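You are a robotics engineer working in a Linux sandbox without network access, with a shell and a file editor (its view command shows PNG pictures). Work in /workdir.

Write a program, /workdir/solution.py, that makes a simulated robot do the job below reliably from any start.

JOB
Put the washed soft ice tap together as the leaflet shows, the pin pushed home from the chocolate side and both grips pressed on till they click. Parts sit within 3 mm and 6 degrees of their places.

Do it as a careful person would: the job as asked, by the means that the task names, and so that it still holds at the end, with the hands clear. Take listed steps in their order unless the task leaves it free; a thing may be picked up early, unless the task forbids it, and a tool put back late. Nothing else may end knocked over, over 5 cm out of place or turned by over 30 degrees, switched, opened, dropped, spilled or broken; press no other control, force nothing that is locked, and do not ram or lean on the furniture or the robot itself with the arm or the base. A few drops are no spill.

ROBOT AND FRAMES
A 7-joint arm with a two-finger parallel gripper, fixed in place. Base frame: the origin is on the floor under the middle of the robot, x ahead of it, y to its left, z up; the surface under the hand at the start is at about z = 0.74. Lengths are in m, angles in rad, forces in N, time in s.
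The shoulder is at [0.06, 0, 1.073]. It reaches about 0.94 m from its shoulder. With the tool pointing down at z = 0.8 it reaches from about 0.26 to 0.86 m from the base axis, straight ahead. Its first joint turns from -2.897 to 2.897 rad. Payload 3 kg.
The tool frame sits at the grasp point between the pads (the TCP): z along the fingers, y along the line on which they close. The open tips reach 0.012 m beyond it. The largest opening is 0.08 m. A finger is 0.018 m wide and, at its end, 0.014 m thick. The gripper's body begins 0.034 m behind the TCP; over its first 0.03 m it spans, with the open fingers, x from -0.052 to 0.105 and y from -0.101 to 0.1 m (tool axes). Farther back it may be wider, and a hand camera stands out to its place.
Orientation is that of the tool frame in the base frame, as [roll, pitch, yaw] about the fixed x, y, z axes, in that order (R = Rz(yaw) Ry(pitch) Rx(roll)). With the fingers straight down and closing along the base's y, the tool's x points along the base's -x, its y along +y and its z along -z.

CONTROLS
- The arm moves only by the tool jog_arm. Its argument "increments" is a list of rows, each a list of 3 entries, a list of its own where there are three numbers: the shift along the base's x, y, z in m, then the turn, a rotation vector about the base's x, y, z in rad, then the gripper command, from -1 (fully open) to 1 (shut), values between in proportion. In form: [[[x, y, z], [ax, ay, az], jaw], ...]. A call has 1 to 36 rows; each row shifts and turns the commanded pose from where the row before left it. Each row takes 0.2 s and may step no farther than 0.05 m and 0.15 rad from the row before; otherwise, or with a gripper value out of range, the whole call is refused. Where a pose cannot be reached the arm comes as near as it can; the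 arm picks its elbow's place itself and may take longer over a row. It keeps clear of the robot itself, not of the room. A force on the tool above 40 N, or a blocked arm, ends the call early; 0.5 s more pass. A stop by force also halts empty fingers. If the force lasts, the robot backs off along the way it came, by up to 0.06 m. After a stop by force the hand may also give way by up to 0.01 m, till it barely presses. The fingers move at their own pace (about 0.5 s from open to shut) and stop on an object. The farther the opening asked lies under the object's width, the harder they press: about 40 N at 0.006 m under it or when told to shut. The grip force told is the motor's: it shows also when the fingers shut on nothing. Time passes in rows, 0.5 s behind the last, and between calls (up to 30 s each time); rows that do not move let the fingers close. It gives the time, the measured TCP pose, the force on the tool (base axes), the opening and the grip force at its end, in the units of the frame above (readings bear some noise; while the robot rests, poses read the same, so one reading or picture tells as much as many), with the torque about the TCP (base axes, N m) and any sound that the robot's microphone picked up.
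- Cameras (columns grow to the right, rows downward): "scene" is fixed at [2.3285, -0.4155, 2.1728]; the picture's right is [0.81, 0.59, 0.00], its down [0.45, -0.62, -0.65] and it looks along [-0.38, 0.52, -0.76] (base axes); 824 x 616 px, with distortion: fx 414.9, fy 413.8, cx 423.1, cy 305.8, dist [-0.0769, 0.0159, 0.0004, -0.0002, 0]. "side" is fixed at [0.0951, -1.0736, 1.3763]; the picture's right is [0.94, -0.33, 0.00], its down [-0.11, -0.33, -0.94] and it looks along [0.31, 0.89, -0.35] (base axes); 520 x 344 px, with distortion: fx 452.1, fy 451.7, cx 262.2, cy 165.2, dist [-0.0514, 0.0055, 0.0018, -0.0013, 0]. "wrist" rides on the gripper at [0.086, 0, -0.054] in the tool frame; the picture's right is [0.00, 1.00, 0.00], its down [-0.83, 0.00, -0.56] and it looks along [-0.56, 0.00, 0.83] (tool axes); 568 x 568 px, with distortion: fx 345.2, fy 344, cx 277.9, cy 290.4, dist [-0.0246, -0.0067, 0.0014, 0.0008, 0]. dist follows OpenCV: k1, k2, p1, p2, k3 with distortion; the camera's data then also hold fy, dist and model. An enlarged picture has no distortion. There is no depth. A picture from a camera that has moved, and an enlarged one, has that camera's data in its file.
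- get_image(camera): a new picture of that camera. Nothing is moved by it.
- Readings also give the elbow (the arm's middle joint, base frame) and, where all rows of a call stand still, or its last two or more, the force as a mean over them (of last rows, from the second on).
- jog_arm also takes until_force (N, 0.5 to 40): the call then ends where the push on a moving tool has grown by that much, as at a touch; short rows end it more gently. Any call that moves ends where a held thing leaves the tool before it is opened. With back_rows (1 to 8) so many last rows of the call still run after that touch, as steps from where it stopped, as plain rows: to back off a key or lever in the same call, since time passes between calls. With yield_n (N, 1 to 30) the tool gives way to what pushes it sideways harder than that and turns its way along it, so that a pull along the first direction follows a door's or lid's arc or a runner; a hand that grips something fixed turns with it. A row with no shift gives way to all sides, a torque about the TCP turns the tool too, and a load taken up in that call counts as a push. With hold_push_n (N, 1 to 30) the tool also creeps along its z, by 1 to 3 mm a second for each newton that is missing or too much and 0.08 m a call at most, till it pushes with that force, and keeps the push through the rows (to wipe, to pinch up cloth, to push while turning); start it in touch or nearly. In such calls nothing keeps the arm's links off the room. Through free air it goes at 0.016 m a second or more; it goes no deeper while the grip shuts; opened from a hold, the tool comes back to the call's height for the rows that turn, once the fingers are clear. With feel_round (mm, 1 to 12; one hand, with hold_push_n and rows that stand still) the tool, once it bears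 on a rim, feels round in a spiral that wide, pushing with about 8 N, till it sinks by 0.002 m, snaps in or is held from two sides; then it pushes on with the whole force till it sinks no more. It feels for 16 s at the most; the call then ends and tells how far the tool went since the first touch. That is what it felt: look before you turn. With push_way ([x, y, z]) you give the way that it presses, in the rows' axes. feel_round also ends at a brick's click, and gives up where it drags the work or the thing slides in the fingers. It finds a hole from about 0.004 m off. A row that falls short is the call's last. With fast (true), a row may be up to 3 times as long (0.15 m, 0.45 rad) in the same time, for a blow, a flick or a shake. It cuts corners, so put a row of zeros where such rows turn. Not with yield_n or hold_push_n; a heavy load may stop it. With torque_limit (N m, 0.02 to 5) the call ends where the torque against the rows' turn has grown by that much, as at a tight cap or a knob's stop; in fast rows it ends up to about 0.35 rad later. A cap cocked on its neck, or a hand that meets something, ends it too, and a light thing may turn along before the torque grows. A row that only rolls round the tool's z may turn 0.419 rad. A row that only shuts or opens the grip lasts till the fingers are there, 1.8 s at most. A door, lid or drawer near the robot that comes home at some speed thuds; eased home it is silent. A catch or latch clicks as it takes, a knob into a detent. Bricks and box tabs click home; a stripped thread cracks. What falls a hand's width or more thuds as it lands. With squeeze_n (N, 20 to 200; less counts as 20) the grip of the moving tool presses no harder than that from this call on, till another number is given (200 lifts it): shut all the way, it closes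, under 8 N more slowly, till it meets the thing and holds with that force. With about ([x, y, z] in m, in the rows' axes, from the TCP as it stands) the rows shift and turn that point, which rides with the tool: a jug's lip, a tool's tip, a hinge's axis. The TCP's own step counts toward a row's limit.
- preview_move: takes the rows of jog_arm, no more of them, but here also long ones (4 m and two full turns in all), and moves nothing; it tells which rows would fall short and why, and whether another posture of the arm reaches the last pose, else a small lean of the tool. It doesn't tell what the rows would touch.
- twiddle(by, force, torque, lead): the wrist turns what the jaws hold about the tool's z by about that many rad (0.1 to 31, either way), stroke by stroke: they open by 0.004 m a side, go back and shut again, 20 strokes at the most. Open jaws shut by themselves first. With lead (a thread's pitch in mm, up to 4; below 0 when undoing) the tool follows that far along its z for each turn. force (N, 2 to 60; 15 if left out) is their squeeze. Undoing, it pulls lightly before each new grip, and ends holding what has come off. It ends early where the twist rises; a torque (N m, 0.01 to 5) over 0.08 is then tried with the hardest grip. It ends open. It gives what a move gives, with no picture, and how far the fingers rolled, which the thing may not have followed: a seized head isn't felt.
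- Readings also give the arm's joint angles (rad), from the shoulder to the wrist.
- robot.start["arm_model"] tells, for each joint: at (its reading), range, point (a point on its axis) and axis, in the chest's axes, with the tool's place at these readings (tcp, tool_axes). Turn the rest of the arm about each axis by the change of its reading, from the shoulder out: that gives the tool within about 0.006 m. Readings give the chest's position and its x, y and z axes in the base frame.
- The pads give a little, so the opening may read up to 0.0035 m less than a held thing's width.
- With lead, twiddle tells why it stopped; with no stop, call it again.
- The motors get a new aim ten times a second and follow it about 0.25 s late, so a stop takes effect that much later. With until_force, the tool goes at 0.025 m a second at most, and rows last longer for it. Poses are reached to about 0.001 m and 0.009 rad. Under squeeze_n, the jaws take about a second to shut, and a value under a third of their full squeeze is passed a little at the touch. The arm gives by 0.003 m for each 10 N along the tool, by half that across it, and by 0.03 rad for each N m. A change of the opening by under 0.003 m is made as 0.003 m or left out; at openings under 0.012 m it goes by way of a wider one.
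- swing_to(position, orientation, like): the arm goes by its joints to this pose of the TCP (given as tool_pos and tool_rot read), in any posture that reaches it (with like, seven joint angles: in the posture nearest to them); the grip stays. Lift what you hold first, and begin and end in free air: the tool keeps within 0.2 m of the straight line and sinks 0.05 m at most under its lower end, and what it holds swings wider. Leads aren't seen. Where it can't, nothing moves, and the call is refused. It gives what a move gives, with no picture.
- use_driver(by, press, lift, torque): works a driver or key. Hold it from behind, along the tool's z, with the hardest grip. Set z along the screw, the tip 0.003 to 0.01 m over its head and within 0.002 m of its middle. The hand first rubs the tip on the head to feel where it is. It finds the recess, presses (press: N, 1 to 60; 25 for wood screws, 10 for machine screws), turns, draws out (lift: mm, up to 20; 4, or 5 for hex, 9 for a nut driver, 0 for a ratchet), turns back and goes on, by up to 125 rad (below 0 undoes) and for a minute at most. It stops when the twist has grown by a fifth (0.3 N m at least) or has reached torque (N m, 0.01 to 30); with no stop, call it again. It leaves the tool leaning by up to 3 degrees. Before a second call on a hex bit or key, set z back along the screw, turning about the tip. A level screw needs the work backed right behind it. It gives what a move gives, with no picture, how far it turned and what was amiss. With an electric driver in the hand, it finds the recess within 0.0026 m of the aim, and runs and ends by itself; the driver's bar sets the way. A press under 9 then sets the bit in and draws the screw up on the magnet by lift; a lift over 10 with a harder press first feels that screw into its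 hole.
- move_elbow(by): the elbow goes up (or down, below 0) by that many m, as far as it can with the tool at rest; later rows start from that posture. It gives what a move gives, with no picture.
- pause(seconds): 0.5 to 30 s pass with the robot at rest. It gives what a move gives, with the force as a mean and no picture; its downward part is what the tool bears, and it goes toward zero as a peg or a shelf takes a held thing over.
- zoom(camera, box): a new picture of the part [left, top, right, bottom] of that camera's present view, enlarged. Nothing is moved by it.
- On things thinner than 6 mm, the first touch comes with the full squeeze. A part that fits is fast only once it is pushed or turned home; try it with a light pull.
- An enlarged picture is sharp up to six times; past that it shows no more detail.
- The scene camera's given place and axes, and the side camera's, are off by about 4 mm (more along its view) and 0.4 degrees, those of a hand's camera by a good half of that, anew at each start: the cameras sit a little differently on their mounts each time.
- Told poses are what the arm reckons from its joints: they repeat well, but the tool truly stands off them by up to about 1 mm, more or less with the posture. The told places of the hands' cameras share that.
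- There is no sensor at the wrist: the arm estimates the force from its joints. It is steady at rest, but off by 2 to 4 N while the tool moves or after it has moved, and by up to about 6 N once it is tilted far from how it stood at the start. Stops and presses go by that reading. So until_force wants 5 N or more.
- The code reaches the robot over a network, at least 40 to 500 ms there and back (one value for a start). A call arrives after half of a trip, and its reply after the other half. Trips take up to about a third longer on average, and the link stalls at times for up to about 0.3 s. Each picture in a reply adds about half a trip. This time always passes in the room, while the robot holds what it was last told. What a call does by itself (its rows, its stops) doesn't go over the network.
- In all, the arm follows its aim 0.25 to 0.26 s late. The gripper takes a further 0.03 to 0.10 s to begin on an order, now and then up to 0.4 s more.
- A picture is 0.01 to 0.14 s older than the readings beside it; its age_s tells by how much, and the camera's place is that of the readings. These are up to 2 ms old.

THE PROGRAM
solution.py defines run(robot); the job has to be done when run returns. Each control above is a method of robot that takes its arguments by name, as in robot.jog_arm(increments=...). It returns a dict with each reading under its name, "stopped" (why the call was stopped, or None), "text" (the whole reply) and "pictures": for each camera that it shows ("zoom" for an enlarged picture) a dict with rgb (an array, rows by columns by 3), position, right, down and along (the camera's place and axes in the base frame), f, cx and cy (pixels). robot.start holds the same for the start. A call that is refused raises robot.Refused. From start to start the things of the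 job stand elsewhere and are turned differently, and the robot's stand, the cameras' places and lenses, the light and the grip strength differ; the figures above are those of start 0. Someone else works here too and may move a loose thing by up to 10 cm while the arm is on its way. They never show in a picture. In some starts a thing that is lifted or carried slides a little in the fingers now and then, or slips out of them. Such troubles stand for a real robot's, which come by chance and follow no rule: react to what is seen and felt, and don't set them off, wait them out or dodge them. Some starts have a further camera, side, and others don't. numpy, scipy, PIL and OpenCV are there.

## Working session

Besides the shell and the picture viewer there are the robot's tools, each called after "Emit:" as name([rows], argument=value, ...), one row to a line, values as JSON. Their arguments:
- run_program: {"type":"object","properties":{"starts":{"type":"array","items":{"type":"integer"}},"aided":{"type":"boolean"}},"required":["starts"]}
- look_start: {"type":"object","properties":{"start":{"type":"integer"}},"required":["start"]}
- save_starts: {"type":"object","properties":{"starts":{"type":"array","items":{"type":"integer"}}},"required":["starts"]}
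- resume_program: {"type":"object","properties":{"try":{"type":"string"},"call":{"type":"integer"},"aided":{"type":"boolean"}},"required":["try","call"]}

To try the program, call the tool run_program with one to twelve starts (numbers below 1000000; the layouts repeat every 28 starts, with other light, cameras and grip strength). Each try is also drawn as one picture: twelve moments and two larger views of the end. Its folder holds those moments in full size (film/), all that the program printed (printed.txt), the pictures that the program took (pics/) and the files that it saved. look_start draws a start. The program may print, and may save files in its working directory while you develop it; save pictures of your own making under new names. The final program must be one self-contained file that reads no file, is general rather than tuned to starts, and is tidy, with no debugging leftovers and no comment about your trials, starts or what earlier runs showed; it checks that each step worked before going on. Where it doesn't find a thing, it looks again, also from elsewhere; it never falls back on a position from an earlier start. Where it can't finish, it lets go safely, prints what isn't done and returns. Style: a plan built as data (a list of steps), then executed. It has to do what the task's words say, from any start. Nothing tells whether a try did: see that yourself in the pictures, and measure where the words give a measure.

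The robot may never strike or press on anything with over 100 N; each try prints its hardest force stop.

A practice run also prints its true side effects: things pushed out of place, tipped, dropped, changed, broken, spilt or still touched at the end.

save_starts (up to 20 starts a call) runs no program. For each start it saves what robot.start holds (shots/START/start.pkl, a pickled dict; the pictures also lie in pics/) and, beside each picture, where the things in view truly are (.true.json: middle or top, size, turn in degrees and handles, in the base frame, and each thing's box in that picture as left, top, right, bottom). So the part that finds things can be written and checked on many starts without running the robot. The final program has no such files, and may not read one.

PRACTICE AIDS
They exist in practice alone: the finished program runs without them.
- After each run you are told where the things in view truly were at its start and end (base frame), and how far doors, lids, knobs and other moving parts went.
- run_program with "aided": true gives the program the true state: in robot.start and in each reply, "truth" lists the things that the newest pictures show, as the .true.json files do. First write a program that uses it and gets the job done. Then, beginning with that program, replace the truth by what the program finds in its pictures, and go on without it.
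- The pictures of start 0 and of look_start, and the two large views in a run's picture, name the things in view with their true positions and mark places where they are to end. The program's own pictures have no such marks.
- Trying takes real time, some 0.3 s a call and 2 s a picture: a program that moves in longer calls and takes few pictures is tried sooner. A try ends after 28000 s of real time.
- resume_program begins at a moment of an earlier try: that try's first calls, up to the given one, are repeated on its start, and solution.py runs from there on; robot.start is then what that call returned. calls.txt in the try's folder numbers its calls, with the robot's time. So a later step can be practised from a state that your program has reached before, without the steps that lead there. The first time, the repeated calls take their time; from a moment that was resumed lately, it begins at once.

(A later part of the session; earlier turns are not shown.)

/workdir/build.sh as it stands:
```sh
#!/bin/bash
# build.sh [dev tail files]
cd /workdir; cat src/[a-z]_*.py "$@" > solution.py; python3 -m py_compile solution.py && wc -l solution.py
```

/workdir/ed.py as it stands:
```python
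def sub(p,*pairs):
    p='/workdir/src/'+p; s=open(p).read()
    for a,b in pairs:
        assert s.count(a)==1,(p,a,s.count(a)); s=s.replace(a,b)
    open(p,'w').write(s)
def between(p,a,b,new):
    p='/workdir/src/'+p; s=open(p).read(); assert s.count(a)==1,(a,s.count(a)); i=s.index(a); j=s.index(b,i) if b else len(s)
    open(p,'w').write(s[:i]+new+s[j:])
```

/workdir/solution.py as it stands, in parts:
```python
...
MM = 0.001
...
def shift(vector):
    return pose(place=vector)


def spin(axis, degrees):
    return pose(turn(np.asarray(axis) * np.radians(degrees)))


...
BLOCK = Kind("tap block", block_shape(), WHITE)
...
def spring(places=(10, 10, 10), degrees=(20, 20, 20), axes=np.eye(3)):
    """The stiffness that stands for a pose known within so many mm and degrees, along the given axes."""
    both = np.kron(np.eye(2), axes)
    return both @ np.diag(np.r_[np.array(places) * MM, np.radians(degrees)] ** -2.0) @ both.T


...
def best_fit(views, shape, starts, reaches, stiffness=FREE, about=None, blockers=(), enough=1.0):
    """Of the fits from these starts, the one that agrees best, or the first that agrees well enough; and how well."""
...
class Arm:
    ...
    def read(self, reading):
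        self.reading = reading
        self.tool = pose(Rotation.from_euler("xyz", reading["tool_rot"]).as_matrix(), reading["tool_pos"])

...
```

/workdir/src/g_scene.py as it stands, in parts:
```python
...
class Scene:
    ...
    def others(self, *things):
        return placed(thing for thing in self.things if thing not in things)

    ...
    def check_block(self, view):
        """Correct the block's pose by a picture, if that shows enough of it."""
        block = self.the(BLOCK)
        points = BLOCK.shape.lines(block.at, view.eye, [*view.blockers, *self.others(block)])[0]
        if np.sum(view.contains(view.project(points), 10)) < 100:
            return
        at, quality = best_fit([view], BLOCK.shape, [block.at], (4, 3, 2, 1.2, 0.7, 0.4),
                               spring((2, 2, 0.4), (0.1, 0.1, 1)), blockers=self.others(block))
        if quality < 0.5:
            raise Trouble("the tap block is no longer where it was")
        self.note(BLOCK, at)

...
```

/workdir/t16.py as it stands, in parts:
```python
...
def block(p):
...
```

```bash
cd /workdir && python3 - <<'E'
from ed import *
sub('g_scene.py',
("""        at, quality = best_fit([view], BLOCK.shape, [block.at], (4, 3, 2, 1.2, 0.7, 0.4),
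                               spring((2, 2, 0.4), (0.1, 0.1, 1)), blockers=self.others(block))
        if quality < 0.5:""","""        starts = [block.at @ shift((x * MM, y * MM, 0)) @ spin(Z, yaw)
                  for yaw in (0, -4, 4) for x, y in ((0, 0), (5, 0), (-5, 0), (0, 5), (0, -5))]
        at, quality = best_fit([view], BLOCK.shape, starts, (4, 3, 2, 1.2, 0.7, 0.4), spring((2, 2, 0.4), (0.1, 0.1, 1)),
                               blockers=self.others(block), enough=0.7)
        if quality < 0.55:"""))
E
./build.sh tail_spy.py tail_dev.py && python3 -c "import ast;ast.parse(open('solution.py').read())" && timeout 500 python3 t22.py 0 2>&1 | tail -5 | cut -c1-200
```

```text
2285 solution.py
0: awk0.9 2s | valve [0.0+0.0 l0 seat l0] 1s | valve [0.0+0.0 l0 seat l0] 1s | vanil [0.0+0.0 l0 seat l0] 1s | choco [0.0+0.0 l0 seat l0] 1s | pin [0.6+0.1 l0 seat l50] 2s | grip [0.3+0.2 l2 table l2 
```

Emit:
run_program(starts=[71,75,76,77,78,79,80,81,82,83,95,96], aided=true)

```text
start 71: the program ran to its end; ended at 666 s after 260 calls; force stops 0; side effects: none; picture: runs/026_start71/film.png
truly, at the start (base frame, m): soft ice tap block middle [0.526, 0.644, 0.8], turned 119.0 degrees; draw valve middle [0.308, 0.839, 0.789], turned -81.0 degrees; vanilla lever middle [0.57, 0.458, 0.789], turned -93.0 degrees; draw valve middle [0.326, 0.716, 0.789], turned -53.0 degrees; chocolate lever middle [0.641, 0.436, 0.789], turned 97.0 degrees; pivot pin middle [0.592, 0.379, 0.762], turned -37.0 degrees; lever grip middle [0.388, 0.685, 0.752], turned -133.0 degrees; lever grip middle [0.129, 0.777, 0.752], turned 66.0 degrees
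truly, at the end (base frame, m): soft ice tap block middle [0.52, 0.611, 0.8], turned 129.0 degrees; draw valve middle [0.494, 0.625, 0.827], turned -110.0 degrees; vanilla lever middle [0.542, 0.592, 0.877], turned 129.0 degrees; draw valve middle [0.528, 0.582, 0.827], turned -45.0 degrees; chocolate lever middle [0.507, 0.637, 0.877], turned 129.0 degrees; pivot pin middle [0.532, 0.631, 0.848], turned 128.0 degrees; lever grip middle [0.52, 0.647, 0.92], turned -99.0 degrees; lever grip middle [0.554, 0.602, 0.92], turned 137.0 degrees; lever board middle [0.614, 0.418, 0.752], turned -37.0 degrees; soft ice tap leaflet middle [0.655, 0.85, 0.873], turned -49.0 degrees; valve board middle [0.304, 0.75, 0.751], turned -45.0 degrees
calls 260 cpu 86 real 693

start 75: the program ran to its end; ended at 505 s after 230 calls; force stops 0; side effects: none; picture: runs/026_start75/film.png
truly, at the start (base frame, m): soft ice tap block middle [0.65, 0.214, 0.8], turned -166.0 degrees; draw valve middle [0.593, 0.411, 0.789], turned 25.0 degrees; vanilla lever middle [0.607, -0.088, 0.789], turned -111.0 degrees; draw valve middle [0.663, 0.407, 0.789], turned -62.0 degrees; chocolate lever middle [0.582, 0.11, 0.756], turned 85.0 degrees; pivot pin middle [0.551, -0.031, 0.762], turned -90.0 degrees; lever grip middle [0.588, 0.572, 0.752], turned 177.0 degrees; lever grip middle [0.526, 0.439, 0.764], turned 159.0 degrees; valve board middle [0.595, 0.415, 0.751], turned -90.0 degrees
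truly, at the end (base frame, m): soft ice tap block middle [0.65, 0.214, 0.8], turned -166.0 degrees; draw valve middle [0.681, 0.208, 0.827], turned 97.0 degrees; vanilla lever middle [0.676, 0.226, 0.877], turned -166.0 degrees; draw valve middle [0.626, 0.195, 0.827], turned 2.0 degrees; chocolate lever middle [0.622, 0.212, 0.877], turned -167.0 degrees; pivot pin middle [0.637, 0.233, 0.848], turned -166.0 degrees; lever grip middle [0.618, 0.228, 0.92], turned -74.0 degrees; lever grip middle [0.673, 0.241, 0.92], turned 72.0 degrees; soft ice tap leaflet middle [0.912, 0.222, 0.873], turned -84.0 degrees; valve board middle [0.595, 0.415, 0.751], turned -90.0 degrees; lever board middle [0.595, -0.025, 0.752], turned -90.0 degrees
calls 230 cpu 65 real 580

start 76: the program ran to its end; ended at 414 s after 196 calls; force stops 0; side effects: none; picture: runs/026_start76/film.png
truly, at the start (base frame, m): soft ice tap block middle [0.394, 0.542, 0.8], turned -120.0 degrees; draw valve middle [0.246, 0.573, 0.752], turned 141.0 degrees; vanilla lever middle [0.594, 0.471, 0.789], turned -49.0 degrees; draw valve middle [0.329, 0.671, 0.789], turned 145.0 degrees; chocolate lever middle [0.637, 0.413, 0.789], turned -56.0 degrees; pivot pin middle [0.557, 0.362, 0.762], turned -50.0 degrees; lever grip middle [0.365, 0.723, 0.764], turned -43.0 degrees; lever grip middle [0.222, 0.689, 0.764], turned -158.0 degrees; lever board middle [0.587, 0.395, 0.752], turned -50.0 degrees
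truly, at the end (base frame, m): soft ice tap block middle [0.394, 0.542, 0.8], turned -120.0 degrees; draw valve middle [0.391, 0.512, 0.827], turned 40.0 degrees; vanilla lever middle [0.403, 0.569, 0.877], turned -121.0 degrees; draw valve middle [0.419, 0.56, 0.827], turned -116.0 degrees; chocolate lever middle [0.375, 0.52, 0.877], turned -120.0 degrees; pivot pin middle [0.371, 0.546, 0.848], turned -120.0 degrees; lever grip middle [0.361, 0.529, 0.92], turned -31.0 degrees; lever grip middle [0.389, 0.577, 0.92], turned -37.0 degrees; valve board middle [0.269, 0.714, 0.751], turned -45.0 degrees; soft ice tap leaflet middle [0.61, 0.815, 0.873], turned -49.0 degrees; lever board middle [0.587, 0.395, 0.752], turned -50.0 degrees
calls 196 cpu 59 real 514

start 77: the program ran to its end; ended at 422 s after 203 calls; force stops 0; side effects: none; picture: runs/026_start77/film.png
truly, at the start (base frame, m): soft ice tap block middle [0.623, 0.087, 0.8], turned -16.0 degrees; draw valve middle [0.602, 0.345, 0.789], turned 37.0 degrees; vanilla lever middle [0.604, -0.113, 0.789], turned 4.0 degrees; draw valve middle [0.554, 0.244, 0.789], turned -151.0 degrees; chocolate lever middle [0.667, -0.164, 0.789], turned -130.0 degrees; pivot pin middle [0.544, -0.143, 0.762], turned -82.0 degrees; lever grip middle [0.585, 0.294, 0.764], turned 87.0 degrees; lever grip middle [0.69, 0.311, 0.752], turned 92.0 degrees; lever board middle [0.587, -0.131, 0.752], turned -82.0 degrees
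truly, at the end (base frame, m): soft ice tap block middle [0.623, 0.087, 0.8], turned -16.0 degrees; draw valve middle [0.654, 0.091, 0.827], turned 54.0 degrees; vanilla lever middle [0.594, 0.089, 0.877], turned -17.0 degrees; draw valve middle [0.6, 0.107, 0.827], turned -128.0 degrees; chocolate lever middle [0.648, 0.074, 0.877], turned -16.0 degrees; pivot pin middle [0.624, 0.064, 0.848], turned -16.0 degrees; lever grip middle [0.59, 0.074, 0.92], turned 91.0 degrees; lever grip middle [0.643, 0.058, 0.92], turned 108.0 degrees; lever board middle [0.588, -0.131, 0.752], turned -82.0 degrees; soft ice tap leaflet middle [0.904, 0.107, 0.873], turned -82.0 degrees; valve board middle [0.595, 0.315, 0.751], turned -90.0 degrees
calls 203 cpu 64 real 543

start 78: the program ran to its end; ended at 506 s after 237 calls; force stops 0; side effects: none; picture: runs/026_start78/film.png
truly, at the start (base frame, m): soft ice tap block middle [0.607, 0.193, 0.8], turned -63.0 degrees; draw valve middle [0.623, 0.53, 0.752], turned -1.0 degrees; vanilla lever middle [0.612, 0.045, 0.789], turned -47.0 degrees; draw valve middle [0.712, 0.441, 0.752], turned -91.0 degrees; chocolate lever middle [0.611, -0.044, 0.789], turned -69.0 degrees; pivot pin middle [0.551, -0.032, 0.762], turned -85.0 degrees; lever grip middle [0.662, 0.383, 0.764], turned -89.0 degrees; lever grip middle [0.569, 0.483, 0.764], turned 42.0 degrees; lever board middle [0.594, -0.023, 0.752], turned -85.0 degrees; valve board middle [0.59, 0.409, 0.751], turned -91.0 degrees
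truly, at the end (base frame, m): soft ice tap block middle [0.607, 0.193, 0.8], turned -63.0 degrees; draw valve middle [0.605, 0.223, 0.827], turned 26.0 degrees; vanilla lever middle [0.588, 0.216, 0.877], turned -63.0 degrees; draw valve middle [0.631, 0.174, 0.827], turned -78.0 degrees; chocolate lever middle [0.615, 0.165, 0.877], turned -63.0 degrees; pivot pin middle [0.591, 0.176, 0.848], turned -63.0 degrees; lever grip middle [0.574, 0.208, 0.92], turned 33.0 degrees; lever grip middle [0.601, 0.158, 0.92], turned -33.0 degrees; valve board middle [0.59, 0.409, 0.751], turned -91.0 degrees; lever board middle [0.594, -0.023, 0.752], turned -85.0 degrees; soft ice tap leaflet middle [0.906, 0.192, 0.873], turned -99.0 degrees
calls 236 cpu 62 real 620

start 79: the program ran to its end; ended at 433 s after 196 calls; force stops 0; side effects: none; picture: runs/026_start79/film.png
truly, at the start (base frame, m): soft ice tap block middle [0.415, 0.597, 0.8], turned 154.0 degrees; draw valve middle [0.152, 0.693, 0.789], turned 31.0 degrees; vanilla lever middle [0.492, 0.436, 0.789], turned 70.0 degrees; draw valve middle [0.261, 0.727, 0.789], turned -95.0 degrees; chocolate lever middle [0.509, 0.479, 0.789], turned 43.0 degrees; pivot pin middle [0.482, 0.368, 0.762], turned -45.0 degrees; lever grip middle [0.21, 0.803, 0.764], turned -17.0 degrees; lever grip middle [0.169, 0.643, 0.764], turned 119.0 degrees
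truly, at the end (base frame, m): soft ice tap block middle [0.415, 0.597, 0.8], turned 154.0 degrees; draw valve middle [0.435, 0.573, 0.827], turned 63.0 degrees; vanilla lever middle [0.442, 0.589, 0.877], turned 154.0 degrees; draw valve middle [0.384, 0.598, 0.827], turned -81.0 degrees; chocolate lever middle [0.392, 0.615, 0.877], turned 154.0 degrees; pivot pin middle [0.418, 0.62, 0.848], turned 154.0 degrees; lever grip middle [0.399, 0.629, 0.92], turned 107.0 degrees; lever grip middle [0.449, 0.604, 0.92], turned -96.0 degrees; soft ice tap leaflet middle [0.548, 0.787, 0.873], turned -51.0 degrees; lever board middle [0.509, 0.403, 0.752], turned -45.0 degrees; valve board middle [0.185, 0.73, 0.751], turned -65.0 degrees
calls 196 cpu 57 real 547

start 80: the program ran to its end; ended at 448 s after 202 calls; force stops 0; side effects: none; picture: runs/026_start80/film.png
truly, at the start (base frame, m): soft ice tap block middle [0.28, 0.66, 0.8], turned -175.0 degrees; draw valve middle [-0.019, 0.736, 0.752], turned -44.0 degrees; vanilla lever middle [0.493, 0.519, 0.789], turned -145.0 degrees; draw valve middle [0.194, 0.821, 0.789], turned 14.0 degrees; chocolate lever middle [0.414, 0.597, 0.779], turned -59.0 degrees; pivot pin middle [0.423, 0.428, 0.762], turned -44.0 degrees; lever grip middle [0.123, 0.692, 0.764], turned 30.0 degrees; lever grip middle [0.167, 0.731, 0.764], turned -134.0 degrees; lever board middle [0.449, 0.464, 0.752], turned -44.0 degrees
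truly, at the end (base frame, m): soft ice tap block middle [0.28, 0.66, 0.8], turned -175.0 degrees; draw valve middle [0.254, 0.645, 0.827], turned 117.0 degrees; vanilla lever middle [0.307, 0.668, 0.877], turned -176.0 degrees; draw valve middle [0.309, 0.651, 0.827], turned 48.0 degrees; chocolate lever middle [0.252, 0.662, 0.877], turned -174.0 degrees; pivot pin middle [0.271, 0.68, 0.849], turned -175.0 degrees; lever grip middle [0.306, 0.684, 0.92], turned 45.0 degrees; lever grip middle [0.25, 0.678, 0.92], turned 90.0 degrees; soft ice tap leaflet middle [0.457, 0.878, 0.873], turned -50.0 degrees; valve board middle [0.127, 0.785, 0.751], turned -45.0 degrees; lever board middle [0.449, 0.464, 0.752], turned -44.0 degrees
calls 200 cpu 58 real 555

start 81: the program ran to its end; ended at 459 s after 197 calls; force stops 0; side effects: none; picture: runs/026_start81/film.png
truly, at the start (base frame, m): soft ice tap block middle [0.32, 0.614, 0.8], turned -159.0 degrees; draw valve middle [0.123, 0.687, 0.752], turned 136.0 degrees; vanilla lever middle [0.488, 0.494, 0.789], turned 61.0 degrees; draw valve middle [0.197, 0.79, 0.789], turned -26.0 degrees; chocolate lever middle [0.551, 0.513, 0.789], turned 164.0 degrees; pivot pin middle [0.491, 0.43, 0.762], turned -38.0 degrees; lever grip middle [0.122, 0.77, 0.764], turned 23.0 degrees; lever grip middle [0.163, 0.834, 0.764], turned 175.0 degrees
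truly, at the end (base frame, m): soft ice tap block middle [0.32, 0.614, 0.8], turned -159.0 degrees; draw valve middle [0.298, 0.593, 0.827], turned -80.0 degrees; vanilla lever middle [0.345, 0.629, 0.877], turned -159.0 degrees; draw valve middle [0.351, 0.613, 0.827], turned -163.0 degrees; chocolate lever middle [0.291, 0.609, 0.877], turned -159.0 degrees; pivot pin middle [0.305, 0.632, 0.848], turned -159.0 degrees; lever grip middle [0.339, 0.644, 0.92], turned 15.0 degrees; lever grip middle [0.286, 0.624, 0.92], turned 127.0 degrees; lever board middle [0.514, 0.469, 0.752], turned -38.0 degrees; valve board middle [0.198, 0.785, 0.751], turned -45.0 degrees; soft ice tap leaflet middle [0.526, 0.889, 0.873], turned -44.0 degrees
calls 197 cpu 64 real 567

start 82: the program ran to its end; ended at 455 s after 217 calls; force stops 0; side effects: none; picture: runs/026_start82/film.png
truly, at the start (base frame, m): soft ice tap block middle [0.658, 0.144, 0.8], turned 58.0 degrees; draw valve middle [0.712, 0.396, 0.752], turned 92.0 degrees; vanilla lever middle [0.626, -0.009, 0.789], turned 162.0 degrees; draw valve middle [0.63, 0.482, 0.752], turned 2.0 degrees; chocolate lever middle [0.668, -0.097, 0.789], turned -2.0 degrees; pivot pin middle [0.551, -0.081, 0.762], turned -90.0 degrees; lever grip middle [0.471, 0.23, 0.752], turned -53.0 degrees; lever grip middle [0.552, 0.415, 0.764], turned -137.0 degrees; valve board middle [0.595, 0.365, 0.751], turned -90.0 degrees
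truly, at the end (base frame, m): soft ice tap block middle [0.658, 0.144, 0.8], turned 58.0 degrees; draw valve middle [0.663, 0.174, 0.827], turned 60.0 degrees; vanilla lever middle [0.647, 0.118, 0.877], turned 58.0 degrees; draw valve middle [0.633, 0.127, 0.827], turned 92.0 degrees; chocolate lever middle [0.677, 0.164, 0.877], turned 58.0 degrees; pivot pin middle [0.68, 0.139, 0.849], turned 58.0 degrees; lever grip middle [0.691, 0.156, 0.92], turned 58.0 degrees; lever grip middle [0.661, 0.109, 0.92], turned -109.0 degrees; soft ice tap leaflet middle [0.916, 0.213, 0.873], turned -94.0 degrees; lever board middle [0.595, -0.075, 0.752], turned -90.0 degrees; valve board middle [0.595, 0.365, 0.751], turned -90.0 degrees
calls 217 cpu 61 real 549

start 83: the program ran to its end; ended at 607 s after 251 calls; force stops 0; side effects: none; picture: runs/026_start83/film.png
truly, at the start (base frame, m): soft ice tap block middle [0.619, 0.324, 0.8], turned -68.0 degrees; draw valve middle [0.64, 0.526, 0.789], turned -55.0 degrees; vanilla lever middle [0.659, 0.027, 0.789], turned -13.0 degrees; draw valve middle [0.707, 0.55, 0.752], turned -96.0 degrees; chocolate lever middle [0.575, 0.218, 0.748], turned 139.0 degrees; pivot pin middle [0.545, 0.073, 0.762], turned -91.0 degrees; lever grip middle [0.496, 0.529, 0.752], turned 91.0 degrees; lever grip middle [0.559, 0.492, 0.764], turned -86.0 degrees; valve board middle [0.592, 0.529, 0.751], turned -86.0 degrees; lever board middle [0.589, 0.078, 0.752], turned -91.0 degrees
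truly, at the end (base frame, m): soft ice tap block middle [0.619, 0.324, 0.8], turned -68.0 degrees; draw valve middle [0.62, 0.354, 0.827], turned -65.0 degrees; vanilla lever middle [0.603, 0.348, 0.877], turned -69.0 degrees; draw valve middle [0.641, 0.302, 0.827], turned -11.0 degrees; chocolate lever middle [0.624, 0.295, 0.877], turned -68.0 degrees; pivot pin middle [0.602, 0.309, 0.848], turned -68.0 degrees; lever grip middle [0.61, 0.289, 0.92], turned 15.0 degrees; lever grip middle [0.588, 0.342, 0.92], turned -56.0 degrees; valve board middle [0.592, 0.529, 0.751], turned -86.0 degrees; soft ice tap leaflet middle [0.93, 0.318, 0.873], turned -94.0 degrees; lever board middle [0.589, 0.077, 0.752], turned -91.0 degrees
drop a valve into the chocolate bore: a move ended early: the held thing left the tool; the commanded pose is now the measured one
calls 250 cpu 83 real 679

start 95: the program ran to its end; ended at 634 s after 240 calls; force stops 0; side effects: none; picture: runs/026_start95/film.png
truly, at the start (base frame, m): soft ice tap block middle [0.387, 0.611, 0.8], turned 127.0 degrees; draw valve middle [0.218, 0.744, 0.789], turned -145.0 degrees; vanilla lever middle [0.498, 0.442, 0.789], turned -135.0 degrees; draw valve middle [0.039, 0.682, 0.752], turned 137.0 degrees; chocolate lever middle [0.507, 0.485, 0.789], turned 40.0 degrees; pivot pin middle [0.462, 0.37, 0.762], turned -45.0 degrees; lever grip middle [0.122, 0.742, 0.764], turned -94.0 degrees; lever grip middle [0.308, 0.732, 0.752], turned 149.0 degrees; lever board middle [0.49, 0.406, 0.752], turned -45.0 degrees
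truly, at the end (base frame, m): soft ice tap block middle [0.387, 0.611, 0.8], turned 127.0 degrees; draw valve middle [0.394, 0.581, 0.827], turned -159.0 degrees; vanilla lever middle [0.407, 0.592, 0.877], turned 127.0 degrees; draw valve middle [0.361, 0.626, 0.827], turned -7.0 degrees; chocolate lever middle [0.375, 0.637, 0.877], turned 127.0 degrees; pivot pin middle [0.4, 0.63, 0.848], turned 126.0 degrees; lever grip middle [0.42, 0.601, 0.92], turned 12.0 degrees; lever grip middle [0.388, 0.646, 0.92], turned 172.0 degrees; soft ice tap leaflet middle [0.569, 0.795, 0.873], turned -44.0 degrees; lever board middle [0.49, 0.406, 0.752], turned -45.0 degrees; valve board middle [0.197, 0.714, 0.751], turned -45.0 degrees
calls 240 cpu 96 real 686

start 96: the program ran to its end; ended at 592 s after 283 calls; force stops 0; side effects: none; picture: runs/026_start96/film.png
truly, at the start (base frame, m): soft ice tap block middle [0.464, 0.672, 0.8], turned -175.0 degrees; draw valve middle [0.184, 0.822, 0.779], turned -147.0 degrees; vanilla lever middle [0.522, 0.509, 0.789], turned -31.0 degrees; draw valve middle [0.273, 0.626, 0.752], turned -138.0 degrees; chocolate lever middle [0.587, 0.443, 0.789], turned 138.0 degrees; pivot pin middle [0.517, 0.403, 0.762], turned -45.0 degrees; lever grip middle [0.218, 0.756, 0.764], turned 117.0 degrees; lever grip middle [0.178, 0.712, 0.764], turned -107.0 degrees; lever board middle [0.544, 0.438, 0.752], turned -45.0 degrees
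truly, at the end (base frame, m): soft ice tap block middle [0.464, 0.672, 0.8], turned -175.0 degrees; draw valve middle [0.493, 0.663, 0.827], turned -146.0 degrees; vanilla lever middle [0.491, 0.68, 0.877], turned -175.0 degrees; draw valve middle [0.437, 0.658, 0.827], turned -86.0 degrees; chocolate lever middle [0.436, 0.676, 0.877], turned -175.0 degrees; pivot pin middle [0.455, 0.693, 0.848], turned -175.0 degrees; lever grip middle [0.49, 0.696, 0.92], turned 65.0 degrees; lever grip middle [0.434, 0.692, 0.92], turned -44.0 degrees; soft ice tap leaflet middle [0.629, 0.833, 0.873], turned -48.0 degrees; lever board middle [0.544, 0.439, 0.752], turned -45.0 degrees; valve board middle [0.234, 0.749, 0.751], turned -47.0 degrees
drop a valve into the chocolate bore: a move ended early: the held thing left the tool; the commanded pose is now the measured one
drop a valve into the chocolate bore: a move ended early: the held thing left the tool; the commanded pose is now the measured one
calls 282 cpu 86 real 736
```

```bash
cd /workdir && cat src/i_plan.py; grep -h -A4 "^PRESS.*pin" runs/026_start7[5-9]/log.txt | grep -v "^--" | cut -c1-170 | head -30
```

```text
# ---------------------------------------------------------------- the plan


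@dataclass(frozen=True, eq=False)
class Nearing:
    """The block is drawn toward the robot by this distance and turned by up to this angle, if the work needs it."""
    words: str
    distance: float
    degrees: float


@dataclass(frozen=True, eq=False)
class Step:
    """A part and its seat, in the block's frame.

    The part comes along the way from so far off (lead), and meets the seat at depth from home. It is pushed with
    force at most, up to over past home; where it catches, it is tried so far aside (play). It may be let go of on the
    way, where it stands short of home by a rest.
    """
    words: str
    kind: Kind
    home: np.ndarray
    way: np.ndarray
    lead: float
    depth: float
    force: float
    over: float
    play: float
    rests: tuple = (0.0,)
    clearance: float = 0.0
    clicks: bool = False


def valve_step(words, side):
    return Step(words, VALVE, shift(np.array([side * BORE_X, BORE_Y, BORE_FLOOR]) * MM), -Z,
                lead=80 * MM, depth=50 * MM, force=10, over=3 * MM, play=1.5 * MM)


def lever_step(words, kind, side):
    return Step(words, kind, shift(np.array([side * BORE_X, PIVOT_Y, PIVOT_Z]) * MM), Y,
                lead=68 * MM, depth=54 * MM, force=8, over=0.3 * MM, play=0.9 * MM, clearance=1.5 * MM)


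def pin_step(words):
    return Step(words, PIN, frame(-X, Z, np.array([BLOCK_HALF, PIVOT_Y, PIVOT_Z]) * MM), -X,
                lead=122 * MM, depth=109 * MM, force=8, over=3 * MM, play=2 * MM,
                rests=(0.0, 30 * MM, 55 * MM, 75 * MM))


def grip_step(words, side):
    return Step(words, GRIP, shift(np.array([side * BORE_X, PIVOT_Y, PIVOT_Z + STEM_TOP - 0.7]) * MM), -Z,
                lead=35 * MM, depth=10 * MM, force=32, over=9 * MM, play=1.5 * MM, clicks=True)


FITTINGS = [
    valve_step("drop a valve into the vanilla bore", -1),
    valve_step("drop a valve into the chocolate bore", 1),
    lever_step("slide the vanilla lever onto its valve", VANILLA, -1),
    lever_step("slide the chocolate lever onto its valve", CHOCOLATE, 1),
    pin_step("push the pin home from the chocolate side"),
    grip_step("press a grip onto the vanilla lever", -1),
    grip_step("press a grip onto the chocolate lever", 1),
]
LAST_LOOK = [step for step in FITTINGS[:-1] if step.kind in (PIN, GRIP)]
PLAN = [Nearing("bring the block within reach", 40 * MM, 22), *FITTINGS, *LAST_LOOK]
PRESS push the pin home from the chocolate side 0.0 cpu60
   179 398s jog_a 36 {'until_force': 8} p[501.7 202.9 851.9] F[-2.4  0.6 -3.5] w16.6 g29  
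   180 406s jog_a 36 {'until_force': 8} p[537.  211.5 852.2] F[-3.  -0.2 -3.5] w16.6 g30  
   181 414s jog_a 36 {'until_force': 8} p[571.6 220.  851.7] F[-3.7  0.  -3.2] w16.6 g30  
   182 417s jog_a 9 {'until_force': 8} p[578.4 221.7 851.7] F[-3.2  0.1 -2.2] w16.6 g29 stopped in row 9: the force on the tool changed by as much as was asked; the comma
PRESS push the pin home from the chocolate side 0.0 cpu53
   145 316s jog_a 36 {'until_force': 8} p[298.1 429.4 851.5] F[-0.9  0.2  0.5] w16.6 g35  
   146 324s jog_a 36 {'until_force': 8} p[316.5 460.8 851.2] F[-0.1 -0.2  0. ] w16.6 g36  
   147 332s jog_a 36 {'until_force': 8} p[334.6 491.4 850.8] F[-1.1  1.2  0.9] w16.6 g35  
   148 335s jog_a 9 {'until_force': 8} p[338.1 496.9 851.1] F[-0.9  0.2 -0.2] w16.6 g35 stopped in row 9: the force on the tool changed by as much as was asked; the comma
PRESS push the pin home from the chocolate side 0.03 cpu56
   139 300s jog_a 36 {'until_force': 8} p[753.8  24.4 852. ] F[ 0.8  1.  -2.3] w16.5 g35  
   140 308s jog_a 36 {'until_force': 8} p[719.1  34.1 851.7] F[ 0.1  1.2 -1.4] w16.5 g35  
   141 311s jog_a 12 {'until_force': 8} p[707.5  37.4 851.7] F[ 1.2 -0.5 -2. ] w16.5 g35  
  press -> 30.4
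PRESS push the pin home from the chocolate side 0.0 cpu58
   154 340s jog_a 33 {'until_force': 8} p[682.2  48.4 850. ] F[ 2.4 -1.3 -0.7] w16.6 g35 stopped in row 33: the force on the tool changed by as much as was asked; the com
  press -> -1.6
   155 341s jog_a 1  p[682.2  48.4 850. ] F[ 2.1 -0.8 -0.2] w33.8 g0  
   156 343s jog_a 9  p[699.7  66.4 887.6] F[ 0.2 -2.6 -0.2] w33.8 g0  
PRESS push the pin home from the chocolate side 0.0 cpu57
   182 399s jog_a 36 {'until_force': 8} p[652.5  50.8 854.6] F[ 2.6 -1.   0.2] w16.6 g45  
   183 407s jog_a 36 {'until_force': 8} p[636.5  82.7 854.6] F[ 3.4 -2.9 -0.2] w16.6 g45  
   184 415s jog_a 36 {'until_force': 8} p[619.7 114.6 855.2] F[ 1.4 -1.3  0.1] w16.6 g45  
   185 417s jog_a 9 {'until_force': 8} p[616.8 119.6 855.1] F[ 4.7 -7.1  0. ] w16.6 g44  
PRESS push the pin home from the chocolate side 0.0 cpu52
   145 327s jog_a 36 {'until_force': 8} p[290.7 679.7 851.9] F[-1.2  2.1  1.1] w16.6 g45  
   146 335s jog_a 36 {'until_force': 8} p[323.  664.3 852. ] F[0.6 1.5 2.8] w16.6 g44  
   147 343s jog_a 36 {'until_force': 8} p[355.8 648.2 851.9] F[-1.   4.1  4.5] w16.6 g45  
   148 346s jog_a 9 {'until_force': 8} p[361.8 644.6 852. ] F[-2.8  3.   1.9] w16.6 g45  
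```

View /workdir/runs/026_start83/film.png

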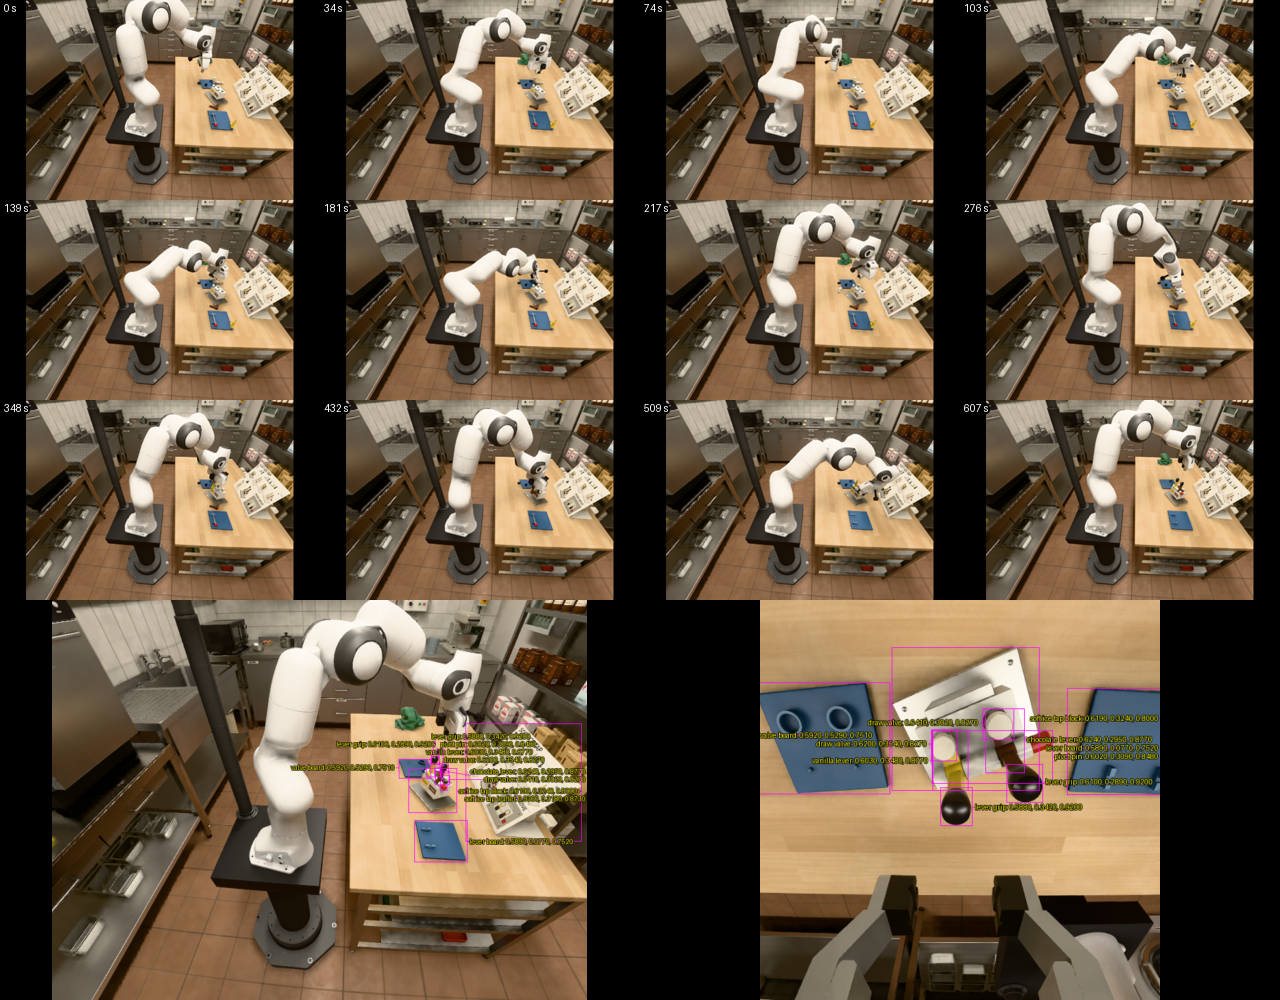

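```bash
cd /workdir && cat src/a_geom.py src/h_grasp.py
```

```text
import itertools
from contextlib import suppress
from dataclasses import dataclass, replace
from functools import cached_property, lru_cache

import cv2
import numpy as np
from scipy import ndimage
from scipy.spatial import ConvexHull, cKDTree
from scipy.spatial.transform import Rotation

# ---------------------------------------------------------------- geometry

MM = 0.001
X, Y, Z = np.eye(3)


def unit(v):
    v = np.asarray(v, float)
    return v / np.maximum(np.linalg.norm(v, axis=-1, keepdims=True), 1e-12)


def turn(vector):
    return Rotation.from_rotvec(vector).as_matrix()


def turn_vector(matrix):
    return Rotation.from_matrix(matrix).as_rotvec()


def cross_matrix(vector):
    return np.cross(np.eye(3), vector)


def angle(a, b):
    return np.arccos(np.clip(np.sum(unit(a) * unit(b), -1), -1, 1))


def pose(rotation=np.eye(3), place=(0, 0, 0)):
    matrix = np.eye(4)
    matrix[:3, :3], matrix[:3, 3] = rotation, place
    return matrix


def shift(vector):
    return pose(place=vector)


def spin(axis, degrees):
    return pose(turn(np.asarray(axis) * np.radians(degrees)))


def inverse(matrix):
    return np.linalg.inv(matrix)


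def apply(matrix, points):
    return np.asarray(points) @ matrix[:3, :3].T + matrix[:3, 3]


def apply_each(matrices, points):
    """The points as each of the poses carries them."""
    return points @ matrices[:, :3, :3].transpose(0, 2, 1) + matrices[:, None, :3, 3]


def frame(z, y, place):
    """The pose with this z axis whose y axis comes nearest to the given one."""
    z = unit(z)
    x = unit(np.cross(y, z))
    return pose(np.column_stack([x, np.cross(z, x), z]), place)


def heading(radians):
    return np.array([np.cos(radians), np.sin(radians), 0.0])


def nudge(matrix, step):
    """Shift a pose by step[:3] and turn it about its own origin by step[3:], in the outer axes."""
    return pose(turn(step[3:]) @ matrix[:3, :3], matrix[:3, 3] + step[:3])


def difference(to, start):
    """The step with which nudge takes start to the other pose."""
    return np.r_[to[:3, 3] - start[:3, 3], turn_vector(to[:3, :3] @ start[:3, :3].T)]


def between(start, end, count):
    """So many evenly spaced poses after start, up to end."""
    step = difference(end, start)
    return [nudge(start, step * k / count) for k in range(1, count + 1)]


class Kinematics:
    """Forward and inverse kinematics of the arm, for many postures at once."""

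    REST = np.array([0.0, 0.0, 0.0, 2.0, 0.0, 1.1, -0.8])

    def __init__(self, start):
        model = start["arm_model"]
        chest = pose(np.array(start["chest axes"]).T, start["chest position"])
        self.zero = np.array(model["at"])
        self.low, self.high = np.array(model["range"]).T
        self.points = apply(chest, model["point"])
        self.axes = unit(np.array(model["axis"]) @ chest[:3, :3].T)
        axes = np.array(model["tool_axes"])
        self.tool = chest @ frame(axes[2], axes[1], model["tcp"])
        self.shoulder = self.points[1]
        self.cross = [cross_matrix(axis) for axis in self.axes]
        wrist = apply(inverse(self.tool), self.points[5])
        self.flange, self.wrist_offset = wrist * Z, np.linalg.norm(wrist[:2])
        self.length = np.linalg.norm(self.points[[1, 5]] - self.points[3], axis=1).sum()

    def forward(self, joints):
        """Tool poses, and for each joint a point on its axis and the axis."""
        change = np.atleast_2d(joints) - self.zero
        count = len(change)
        rotation, place = np.tile(np.eye(3), (count, 1, 1)), np.zeros((count, 3))
        points, axes = np.empty((count, 7, 3)), np.empty((count, 7, 3))
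        for j, cross in enumerate(self.cross):
            points[:, j], axes[:, j] = rotation @ self.points[j] + place, rotation @ self.axes[j]
            by = change[:, j, None, None]
            rotation = rotation @ (np.eye(3) + np.sin(by) * cross + (1 - np.cos(by)) * (cross @ cross))
            place = points[:, j] - rotation @ self.points[j]
        tools = np.tile(np.eye(4), (count, 1, 1))
        tools[:, :3, :3] = rotation @ self.tool[:3, :3]
        tools[:, :3, 3] = rotation @ self.tool[:3, 3] + place
        return tools, points, axes

    def within_reach(self, tools):
        """Whether the stretched arm is long enough for these tool poses."""
        way = self.shoulder - apply_each(tools, self.flange[None])[:, 0]
        along = np.sum(way * tools[:, :3, 2], 1)
        return np.hypot(along, np.sqrt(np.sum(way * way, 1) - along ** 2) - self.wrist_offset) < self.length

    def margin(self, joints):
        """How far the postures keep from the joints' ends and from a stretched elbow, in rad."""
        ends = np.minimum(joints - self.low, self.high - joints).min(-1)
        return np.minimum(ends, joints[..., 3] - 0.5)

    def solve(self, targets, seeds, settle=0.0, rounds=30):
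        """Postures near the seeds that reach the targets; settle draws them away from the joints' ends."""
        targets, joints = np.asarray(targets), np.array(seeds, float)
        middle, half = (self.high + self.low) / 2, (self.high - self.low) / 2
        for k in range(rounds + 1):
            tools, points, axes = self.forward(joints)
            twist = turn_vector(targets[:, :3, :3] @ tools[:, :3, :3].transpose(0, 2, 1))
            error = np.concatenate([targets[:, :3, 3] - tools[:, :3, 3], 0.3 * twist], 1)
            if k == rounds:
                return joints, np.linalg.norm(error, axis=1) < 0.5 * MM
            jacobian = np.concatenate([np.cross(axes, tools[:, None, :3, 3] - points), 0.3 * axes], 2)
            wish = -((joints - middle) / half) ** 7 * 3
            wish[:, 2] -= 0.5 * joints[:, 2]
            wish = np.clip(wish, -0.6, 0.6) * (settle if k < rounds - 8 else 0.0)
            error -= np.einsum("nji,nj->ni", jacobian, wish)
            normal = jacobian.transpose(0, 2, 1) @ jacobian + 2e-4 * np.eye(6)
            step = (jacobian @ np.linalg.solve(normal, error[..., None]))[..., 0] + wish
            step *= np.minimum(1, 0.5 / np.abs(step).max(1, keepdims=True).clip(1e-9))
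            joints = np.clip(joints + step, self.low + 0.01, self.high - 0.01)

    def postures(self, targets):
        """For each target the handiest elbow-up posture, and its margin (below 0: out of reach)."""
        targets = np.asarray(targets)
        wrist = targets[:, :3, 3] - 0.2 * targets[:, :3, 2] - self.shoulder
        bearing = np.arctan2(wrist[:, 1], wrist[:, 0])
        best, best_margin = np.zeros((len(targets), 7)), np.full(len(targets), -1.0)
        for wrist_roll, wrist_bend in ((0.0, 1.1), (1.3, 1.0), (-1.3, 1.0)):
            todo = np.flatnonzero((best_margin < 0.25) & self.within_reach(targets))
            if not len(todo):
                break
            seeds = np.tile(self.REST, (len(todo), 1))
            seeds[:, 0], seeds[:, 4], seeds[:, 5] = bearing[todo], wrist_roll, wrist_bend
            tools = self.forward(seeds)[0]
            wanted = targets[todo, :3, 0]
            seeds[:, 6] += np.arctan2(np.sum(wanted * tools[:, :3, 1], 1), np.sum(wanted * tools[:, :3, 0], 1))
            seeds[:, 6] = seeds[:, 6].clip(self.low[6] + 0.2, self.high[6] - 0.2)
            joints, reached = self.solve(targets[todo], seeds, settle=0.5)
            margin = np.where(reached & (np.abs(joints[:, 2]) < 1.1), self.margin(joints), -1.0)
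            better = margin > best_margin[todo] + 0.03
            best[todo[better]], best_margin[todo[better]] = joints[better], margin[better]
        return best, best_margin


# ---------------------------------------------------------------- choosing grasps

TIP = 11.5 * MM
SEEN_AHEAD = 80 * MM  # the hand's camera sees no farther along the tool's x
STANDOFF, RETREAT, LIFT = 65 * MM, 45 * MM, 45 * MM
SPINS = np.array([spin(Z, degrees) for degrees in range(0, 360, 10)])


@dataclass(frozen=True, eq=False)
class Grasp:
    """The tool's pose in a part's frame, the part's width there, and the price of this hold."""
    tool: np.ndarray
    width: float
    cost: float


@dataclass(frozen=True, eq=False)
class Reach:
    """A pose for the tool, the free pose from which it gets there, the posture in that one, and their price.

    Where the jaws come askew, they turn the part as they shut.
    """
    tool: np.ndarray
    entry: np.ndarray
    joints: np.ndarray
    opening: float
    cost: float
    askew: bool = False


LEVER_HOLDS = (((0, 0, 48), Z, (X, -X), 14, 4, 0), ((0, 0, 36), Z, (X, -X), 14, 4, 0.4),
               ((0, 0, 0), Z, (X, -X), 18, 4, 0.8), ((0, 0, 47), Z, (Y, -Y), 12, 5, 0.3),
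               ((0, 0, 27), Z, (Y, -Y), 12, 5, 0.6), ((0, 25, -5.4), Y, (Z, -Z), 10.8, 5, 0.8))
HOLDS = {  # place, the part's length there, lines for the jaws, width, half the height of a flat face (mm), price
    VALVE: [((0, 0, height), Z, (Y,), 24, 0, cost) for height, cost in ((72.5, 0), (36, 0.5), (14, 0.8))],
    VANILLA: LEVER_HOLDS,
    CHOCOLATE: LEVER_HOLDS,
    PIN: [((0, 0, height), Z, (Y,), width, 0, cost)
          for height, width, cost in ((-12, 18, 0), (-16, 18, 0.3), (18, 6, 0.8), (38, 6, 0.8), (58, 6, 1))],
    GRIP: [((0, 0, 17), Z, (Y,), 24.5, 0, 0), ((0, 0, 12), Z, (Y,), 24.5, 0, 0.3), ((0, 0, 13.8), X, (Z, -Z), 27.6, 3, 1)]}
LUG_WIDTH = 22 * MM
LUG_HOLDS = np.array([shift(np.array([0, PIVOT_Y, PIVOT_Z]) * MM) @ spin(X, roll) @ frame(-Z, line, (0, 0, 0))
                      @ spin(Y, pitch) @ shift((bite * MM - TIP) * Z) for roll, line, pitch, bite in
                      itertools.product(range(-20, 21, 5), (Y, -Y), range(-30, 31, 10), (3, 5, 7))])


def backed(tools, distance):
    return tools @ shift(-distance * Z)


@lru_cache(maxsize=None)
def grasps(kind):
    """All ways to hold a part, best first: pitched about the line of the jaws, with the tips more or less past its axis."""
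    found = []
    for place, length, lines, width, flat, cost in HOLDS[kind]:
        for line, pitch, bite in itertools.product(lines, range(0, 360, 15), (9.5, 7, 4.5, 2, -0.5)):
            tool = frame(length, line, np.array(place) * MM) @ spin(Y, pitch) @ shift((bite * MM - TIP) * Z)
            shallow = max(9.5 - bite - flat - 3 * abs(np.sin(np.radians(2 * pitch))), 0)
            cloud = apply(inverse(tool), kind.shape.cloud)
            if shallow < 8 and hand_distance(cloud, width * MM) > -0.7 * MM and hand_distance(cloud, 0, False) > 4 * MM:
                unseen = cloud[:, 0].max() > SEEN_AHEAD
                found.append(Grasp(tool, width * MM, cost + 0.03 * shallow ** 2 + 0.03 * (9.5 - bite) + 2.5 * unseen))
    return sorted(found, key=lambda grasp: grasp.cost)


def spun(kind, at):
    """The poses in which a part looks the same."""
    return at @ SPINS if kind.turned else at[None]


def lean_cost(tools):
    """The price of leaning the tool; it may not point upward."""
    lean = np.arccos(np.clip(-tools[..., 2, 2], -1, 1))
    return np.where(lean < 1.6, 0.4 * lean ** 2 + 0.2 * lean ** 4, np.inf)


def best_reach(kinematics, obstacles, stages, limit=np.inf, prices=0.0):
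    """The cheapest of some straight runs of the tool that is clear and within reach, or None.

    Each stage gives the jaws' opening, one pose of each run and a load: first where it works, then where it begins.
    """
    tools = np.stack([poses for _, poses, _ in stages])
    costs, room = lean_cost(tools[0]) + prices, np.full(tools.shape[1], SIGHT)
    alive = np.flatnonzero((costs < limit) & np.all([kinematics.within_reach(poses) for poses in tools], 0))
    for (opening, _, load), poses in zip(stages, tools):
        if len(alive):
            room[alive] = np.minimum(room[alive], obstacles.hand_gaps(poses[alive], opening, load))
            alive = alive[(room[alive] > 1.2 * MM) & (costs[alive] + room_cost(room[alive]) < limit)]
    if not len(alive):
        return None
    costs = costs[alive] + room_cost(room[alive])
    working, margins = kinematics.postures(tools[0, alive])
    alive, costs, working = alive[margins > 0.08], costs[margins > 0.08], working[margins > 0.08]
    if not len(alive):
        return None
    joints, reached = kinematics.solve(tools[:, alive].reshape(-1, 4, 4), np.tile(working, (len(tools), 1)), rounds=12)
    usable = reached & (obstacles.link_gaps(*kinematics.forward(joints)[1:]) > 0)
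    margins = np.where(usable, kinematics.margin(joints), -1).reshape(len(tools), -1).min(0)
    costs = np.where(margins > 0.08, costs + 12 * np.maximum(0.4 - margins, 0) ** 2 + working[:, 2] ** 4, np.inf)
    k = costs.argmin()
    if costs[k] >= limit:
        return None
    return Reach(tools[0, alive[k]], tools[1, alive[k]], joints[len(alive) + k], stages[0][0], costs[k])


def room_cost(room):
    return 0.02 * np.maximum(7 - room / MM, 0) ** 2


def reach_to_take(kinematics, obstacles, thing, grasp, limit, end=None, skew=0):
    """Grasp a part and lift it; or bring it straight to the given end and draw the opened hand back."""
    tools = spun(thing.kind, thing.at) @ grasp.tool
    cloud, span = apply(inverse(grasp.tool), thing.kind.shape.cloud[::4]), grasp.width
    if skew:
        tools = np.array([nudge(tool, np.r_[0, 0, 0, side * np.radians(skew) * Z]) for tool in tools
                          for side in (1, -1) if tool[2, 2] < -0.6]).reshape(-1, 4, 4)
        span = span / np.cos(np.radians(skew)) + 18 * MM * np.tan(np.radians(skew))
    for slack, price in ((8 * MM, 0), (4 * MM, 0.5)):
        opening = span + 2 * slack
        if skew:
            points = apply(thing.at, thing.kind.shape.cloud[::2])
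            prices = [0 if hand_distance(apply(inverse(tool), points), opening) > MM else np.inf for tool in tools]
        stages = [(opening, tools, None), (opening, backed(tools, STANDOFF), None),
                  (opening, backed(tools, STANDOFF / 3), None), (grasp.width, tools, None)]
        if end is None:
            stages += [(grasp.width, shift(share * LIFT * Z) @ tools, cloud) for share in (0.6, 1)]
        else:
            ends = spun(thing.kind, end) @ grasp.tool
            stages += [(grasp.width, ends, None), (opening, ends, None), (opening, backed(ends, RETREAT), None)]
        reach = len(tools) and best_reach(kinematics, obstacles, stages, limit - price, np.array(prices) if skew else 0)
        if reach:
            return replace(reach, cost=reach.cost + price, askew=skew > 0)
    return None


def reach_to_put(kinematics, obstacles, ends, run, grasp, limit):
    """Bring a held part by this straight run to one of the poses, and draw the opened hand back."""
    tools, opening = ends @ grasp.tool, grasp.width + 8 * MM
    stages = [(opening, tools, None), *((grasp.width, shift(-share * run) @ tools, None) for share in (1, 0.6, 0.3)),
              (opening, backed(tools, RETREAT / 2), None), (opening, backed(tools, RETREAT), None)]
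    return best_reach(kinematics, obstacles, stages, limit)


def plan_move(kinematics, obstacles, thing, holds, ends, run, limit=np.inf, skew=0):
    """The cheapest grasp with which a part can be taken and brought to one of the poses, with both reaches; or None."""
    starts, best = spun(thing.kind, thing.at), None
    bounds = [(lean_cost(starts @ grasp.tool).min(), lean_cost(ends @ grasp.tool).min()) for grasp in holds]
    for grasp, (taking, putting) in sorted(zip(holds, bounds), key=lambda pair: pair[0].cost + sum(pair[1])):
        if grasp.cost + taking + putting >= limit - 0.2:
            break
        take = reach_to_take(kinematics, obstacles, thing, grasp, limit - grasp.cost - putting, skew=skew)
        put = take and reach_to_put(kinematics, obstacles, ends, run, grasp, limit - grasp.cost - take.cost)
        if put:
            best, limit = (grasp, take, put), grasp.cost + take.cost + put.cost
    return best
```

```bash
cd /workdir && ./build.sh >/dev/null; awk 'length>120{print FILENAME":"FNR": "length}' src/*.py; python3 - <<'E'
import ast,re,collections
s=open('/workdir/solution.py').read(); t=ast.parse(s)
names=[]
for n in ast.walk(t):
    if isinstance(n,(ast.FunctionDef,ast.ClassDef)): names.append(n.name)
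    elif isinstance(n,ast.alias): names.append(n.asname or n.name)
    elif isinstance(n,ast.Name) and isinstance(n.ctx,ast.Store): names.append(n.id)
    elif isinstance(n,ast.Attribute) and isinstance(n.ctx,ast.Store): names.append(n.attr)
    elif isinstance(n,ast.arg): names.append(n.arg)
print([n for n in set(names) if len(re.findall(r'\b'+n+r'\b',s))<2])
for f in ast.walk(t):
    if isinstance(f,ast.FunctionDef):
        st={n.id for n in ast.walk(f) if isinstance(n,ast.Name) and isinstance(n.ctx,ast.Store)}|{a.arg for a in f.args.args}
        ld={n.id for n in ast.walk(f) if isinstance(n,ast.Name) and isinstance(n.ctx,ast.Load)}
        if st-ld-{'_','self'}: print(f.name,st-ld)
E
```

```text
src/d_fit.py:68: 125
src/d_fit.py:87: 132
src/d_fit.py:216: 125
src/d_search.py:7: 122
src/g_scene.py:267: 121
src/g_scene.py:334: 121
src/h_grasp.py:42: 123
src/h_grasp.py:55: 124
src/j_work.py:23: 125
src/j_work.py:225: 121
src/j_work.py:258: 127
src/j_work.py:272: 122
src/j_work.py:318: 122
src/j_work.py:398: 125
['ndimage']
blobs {'count'}
```

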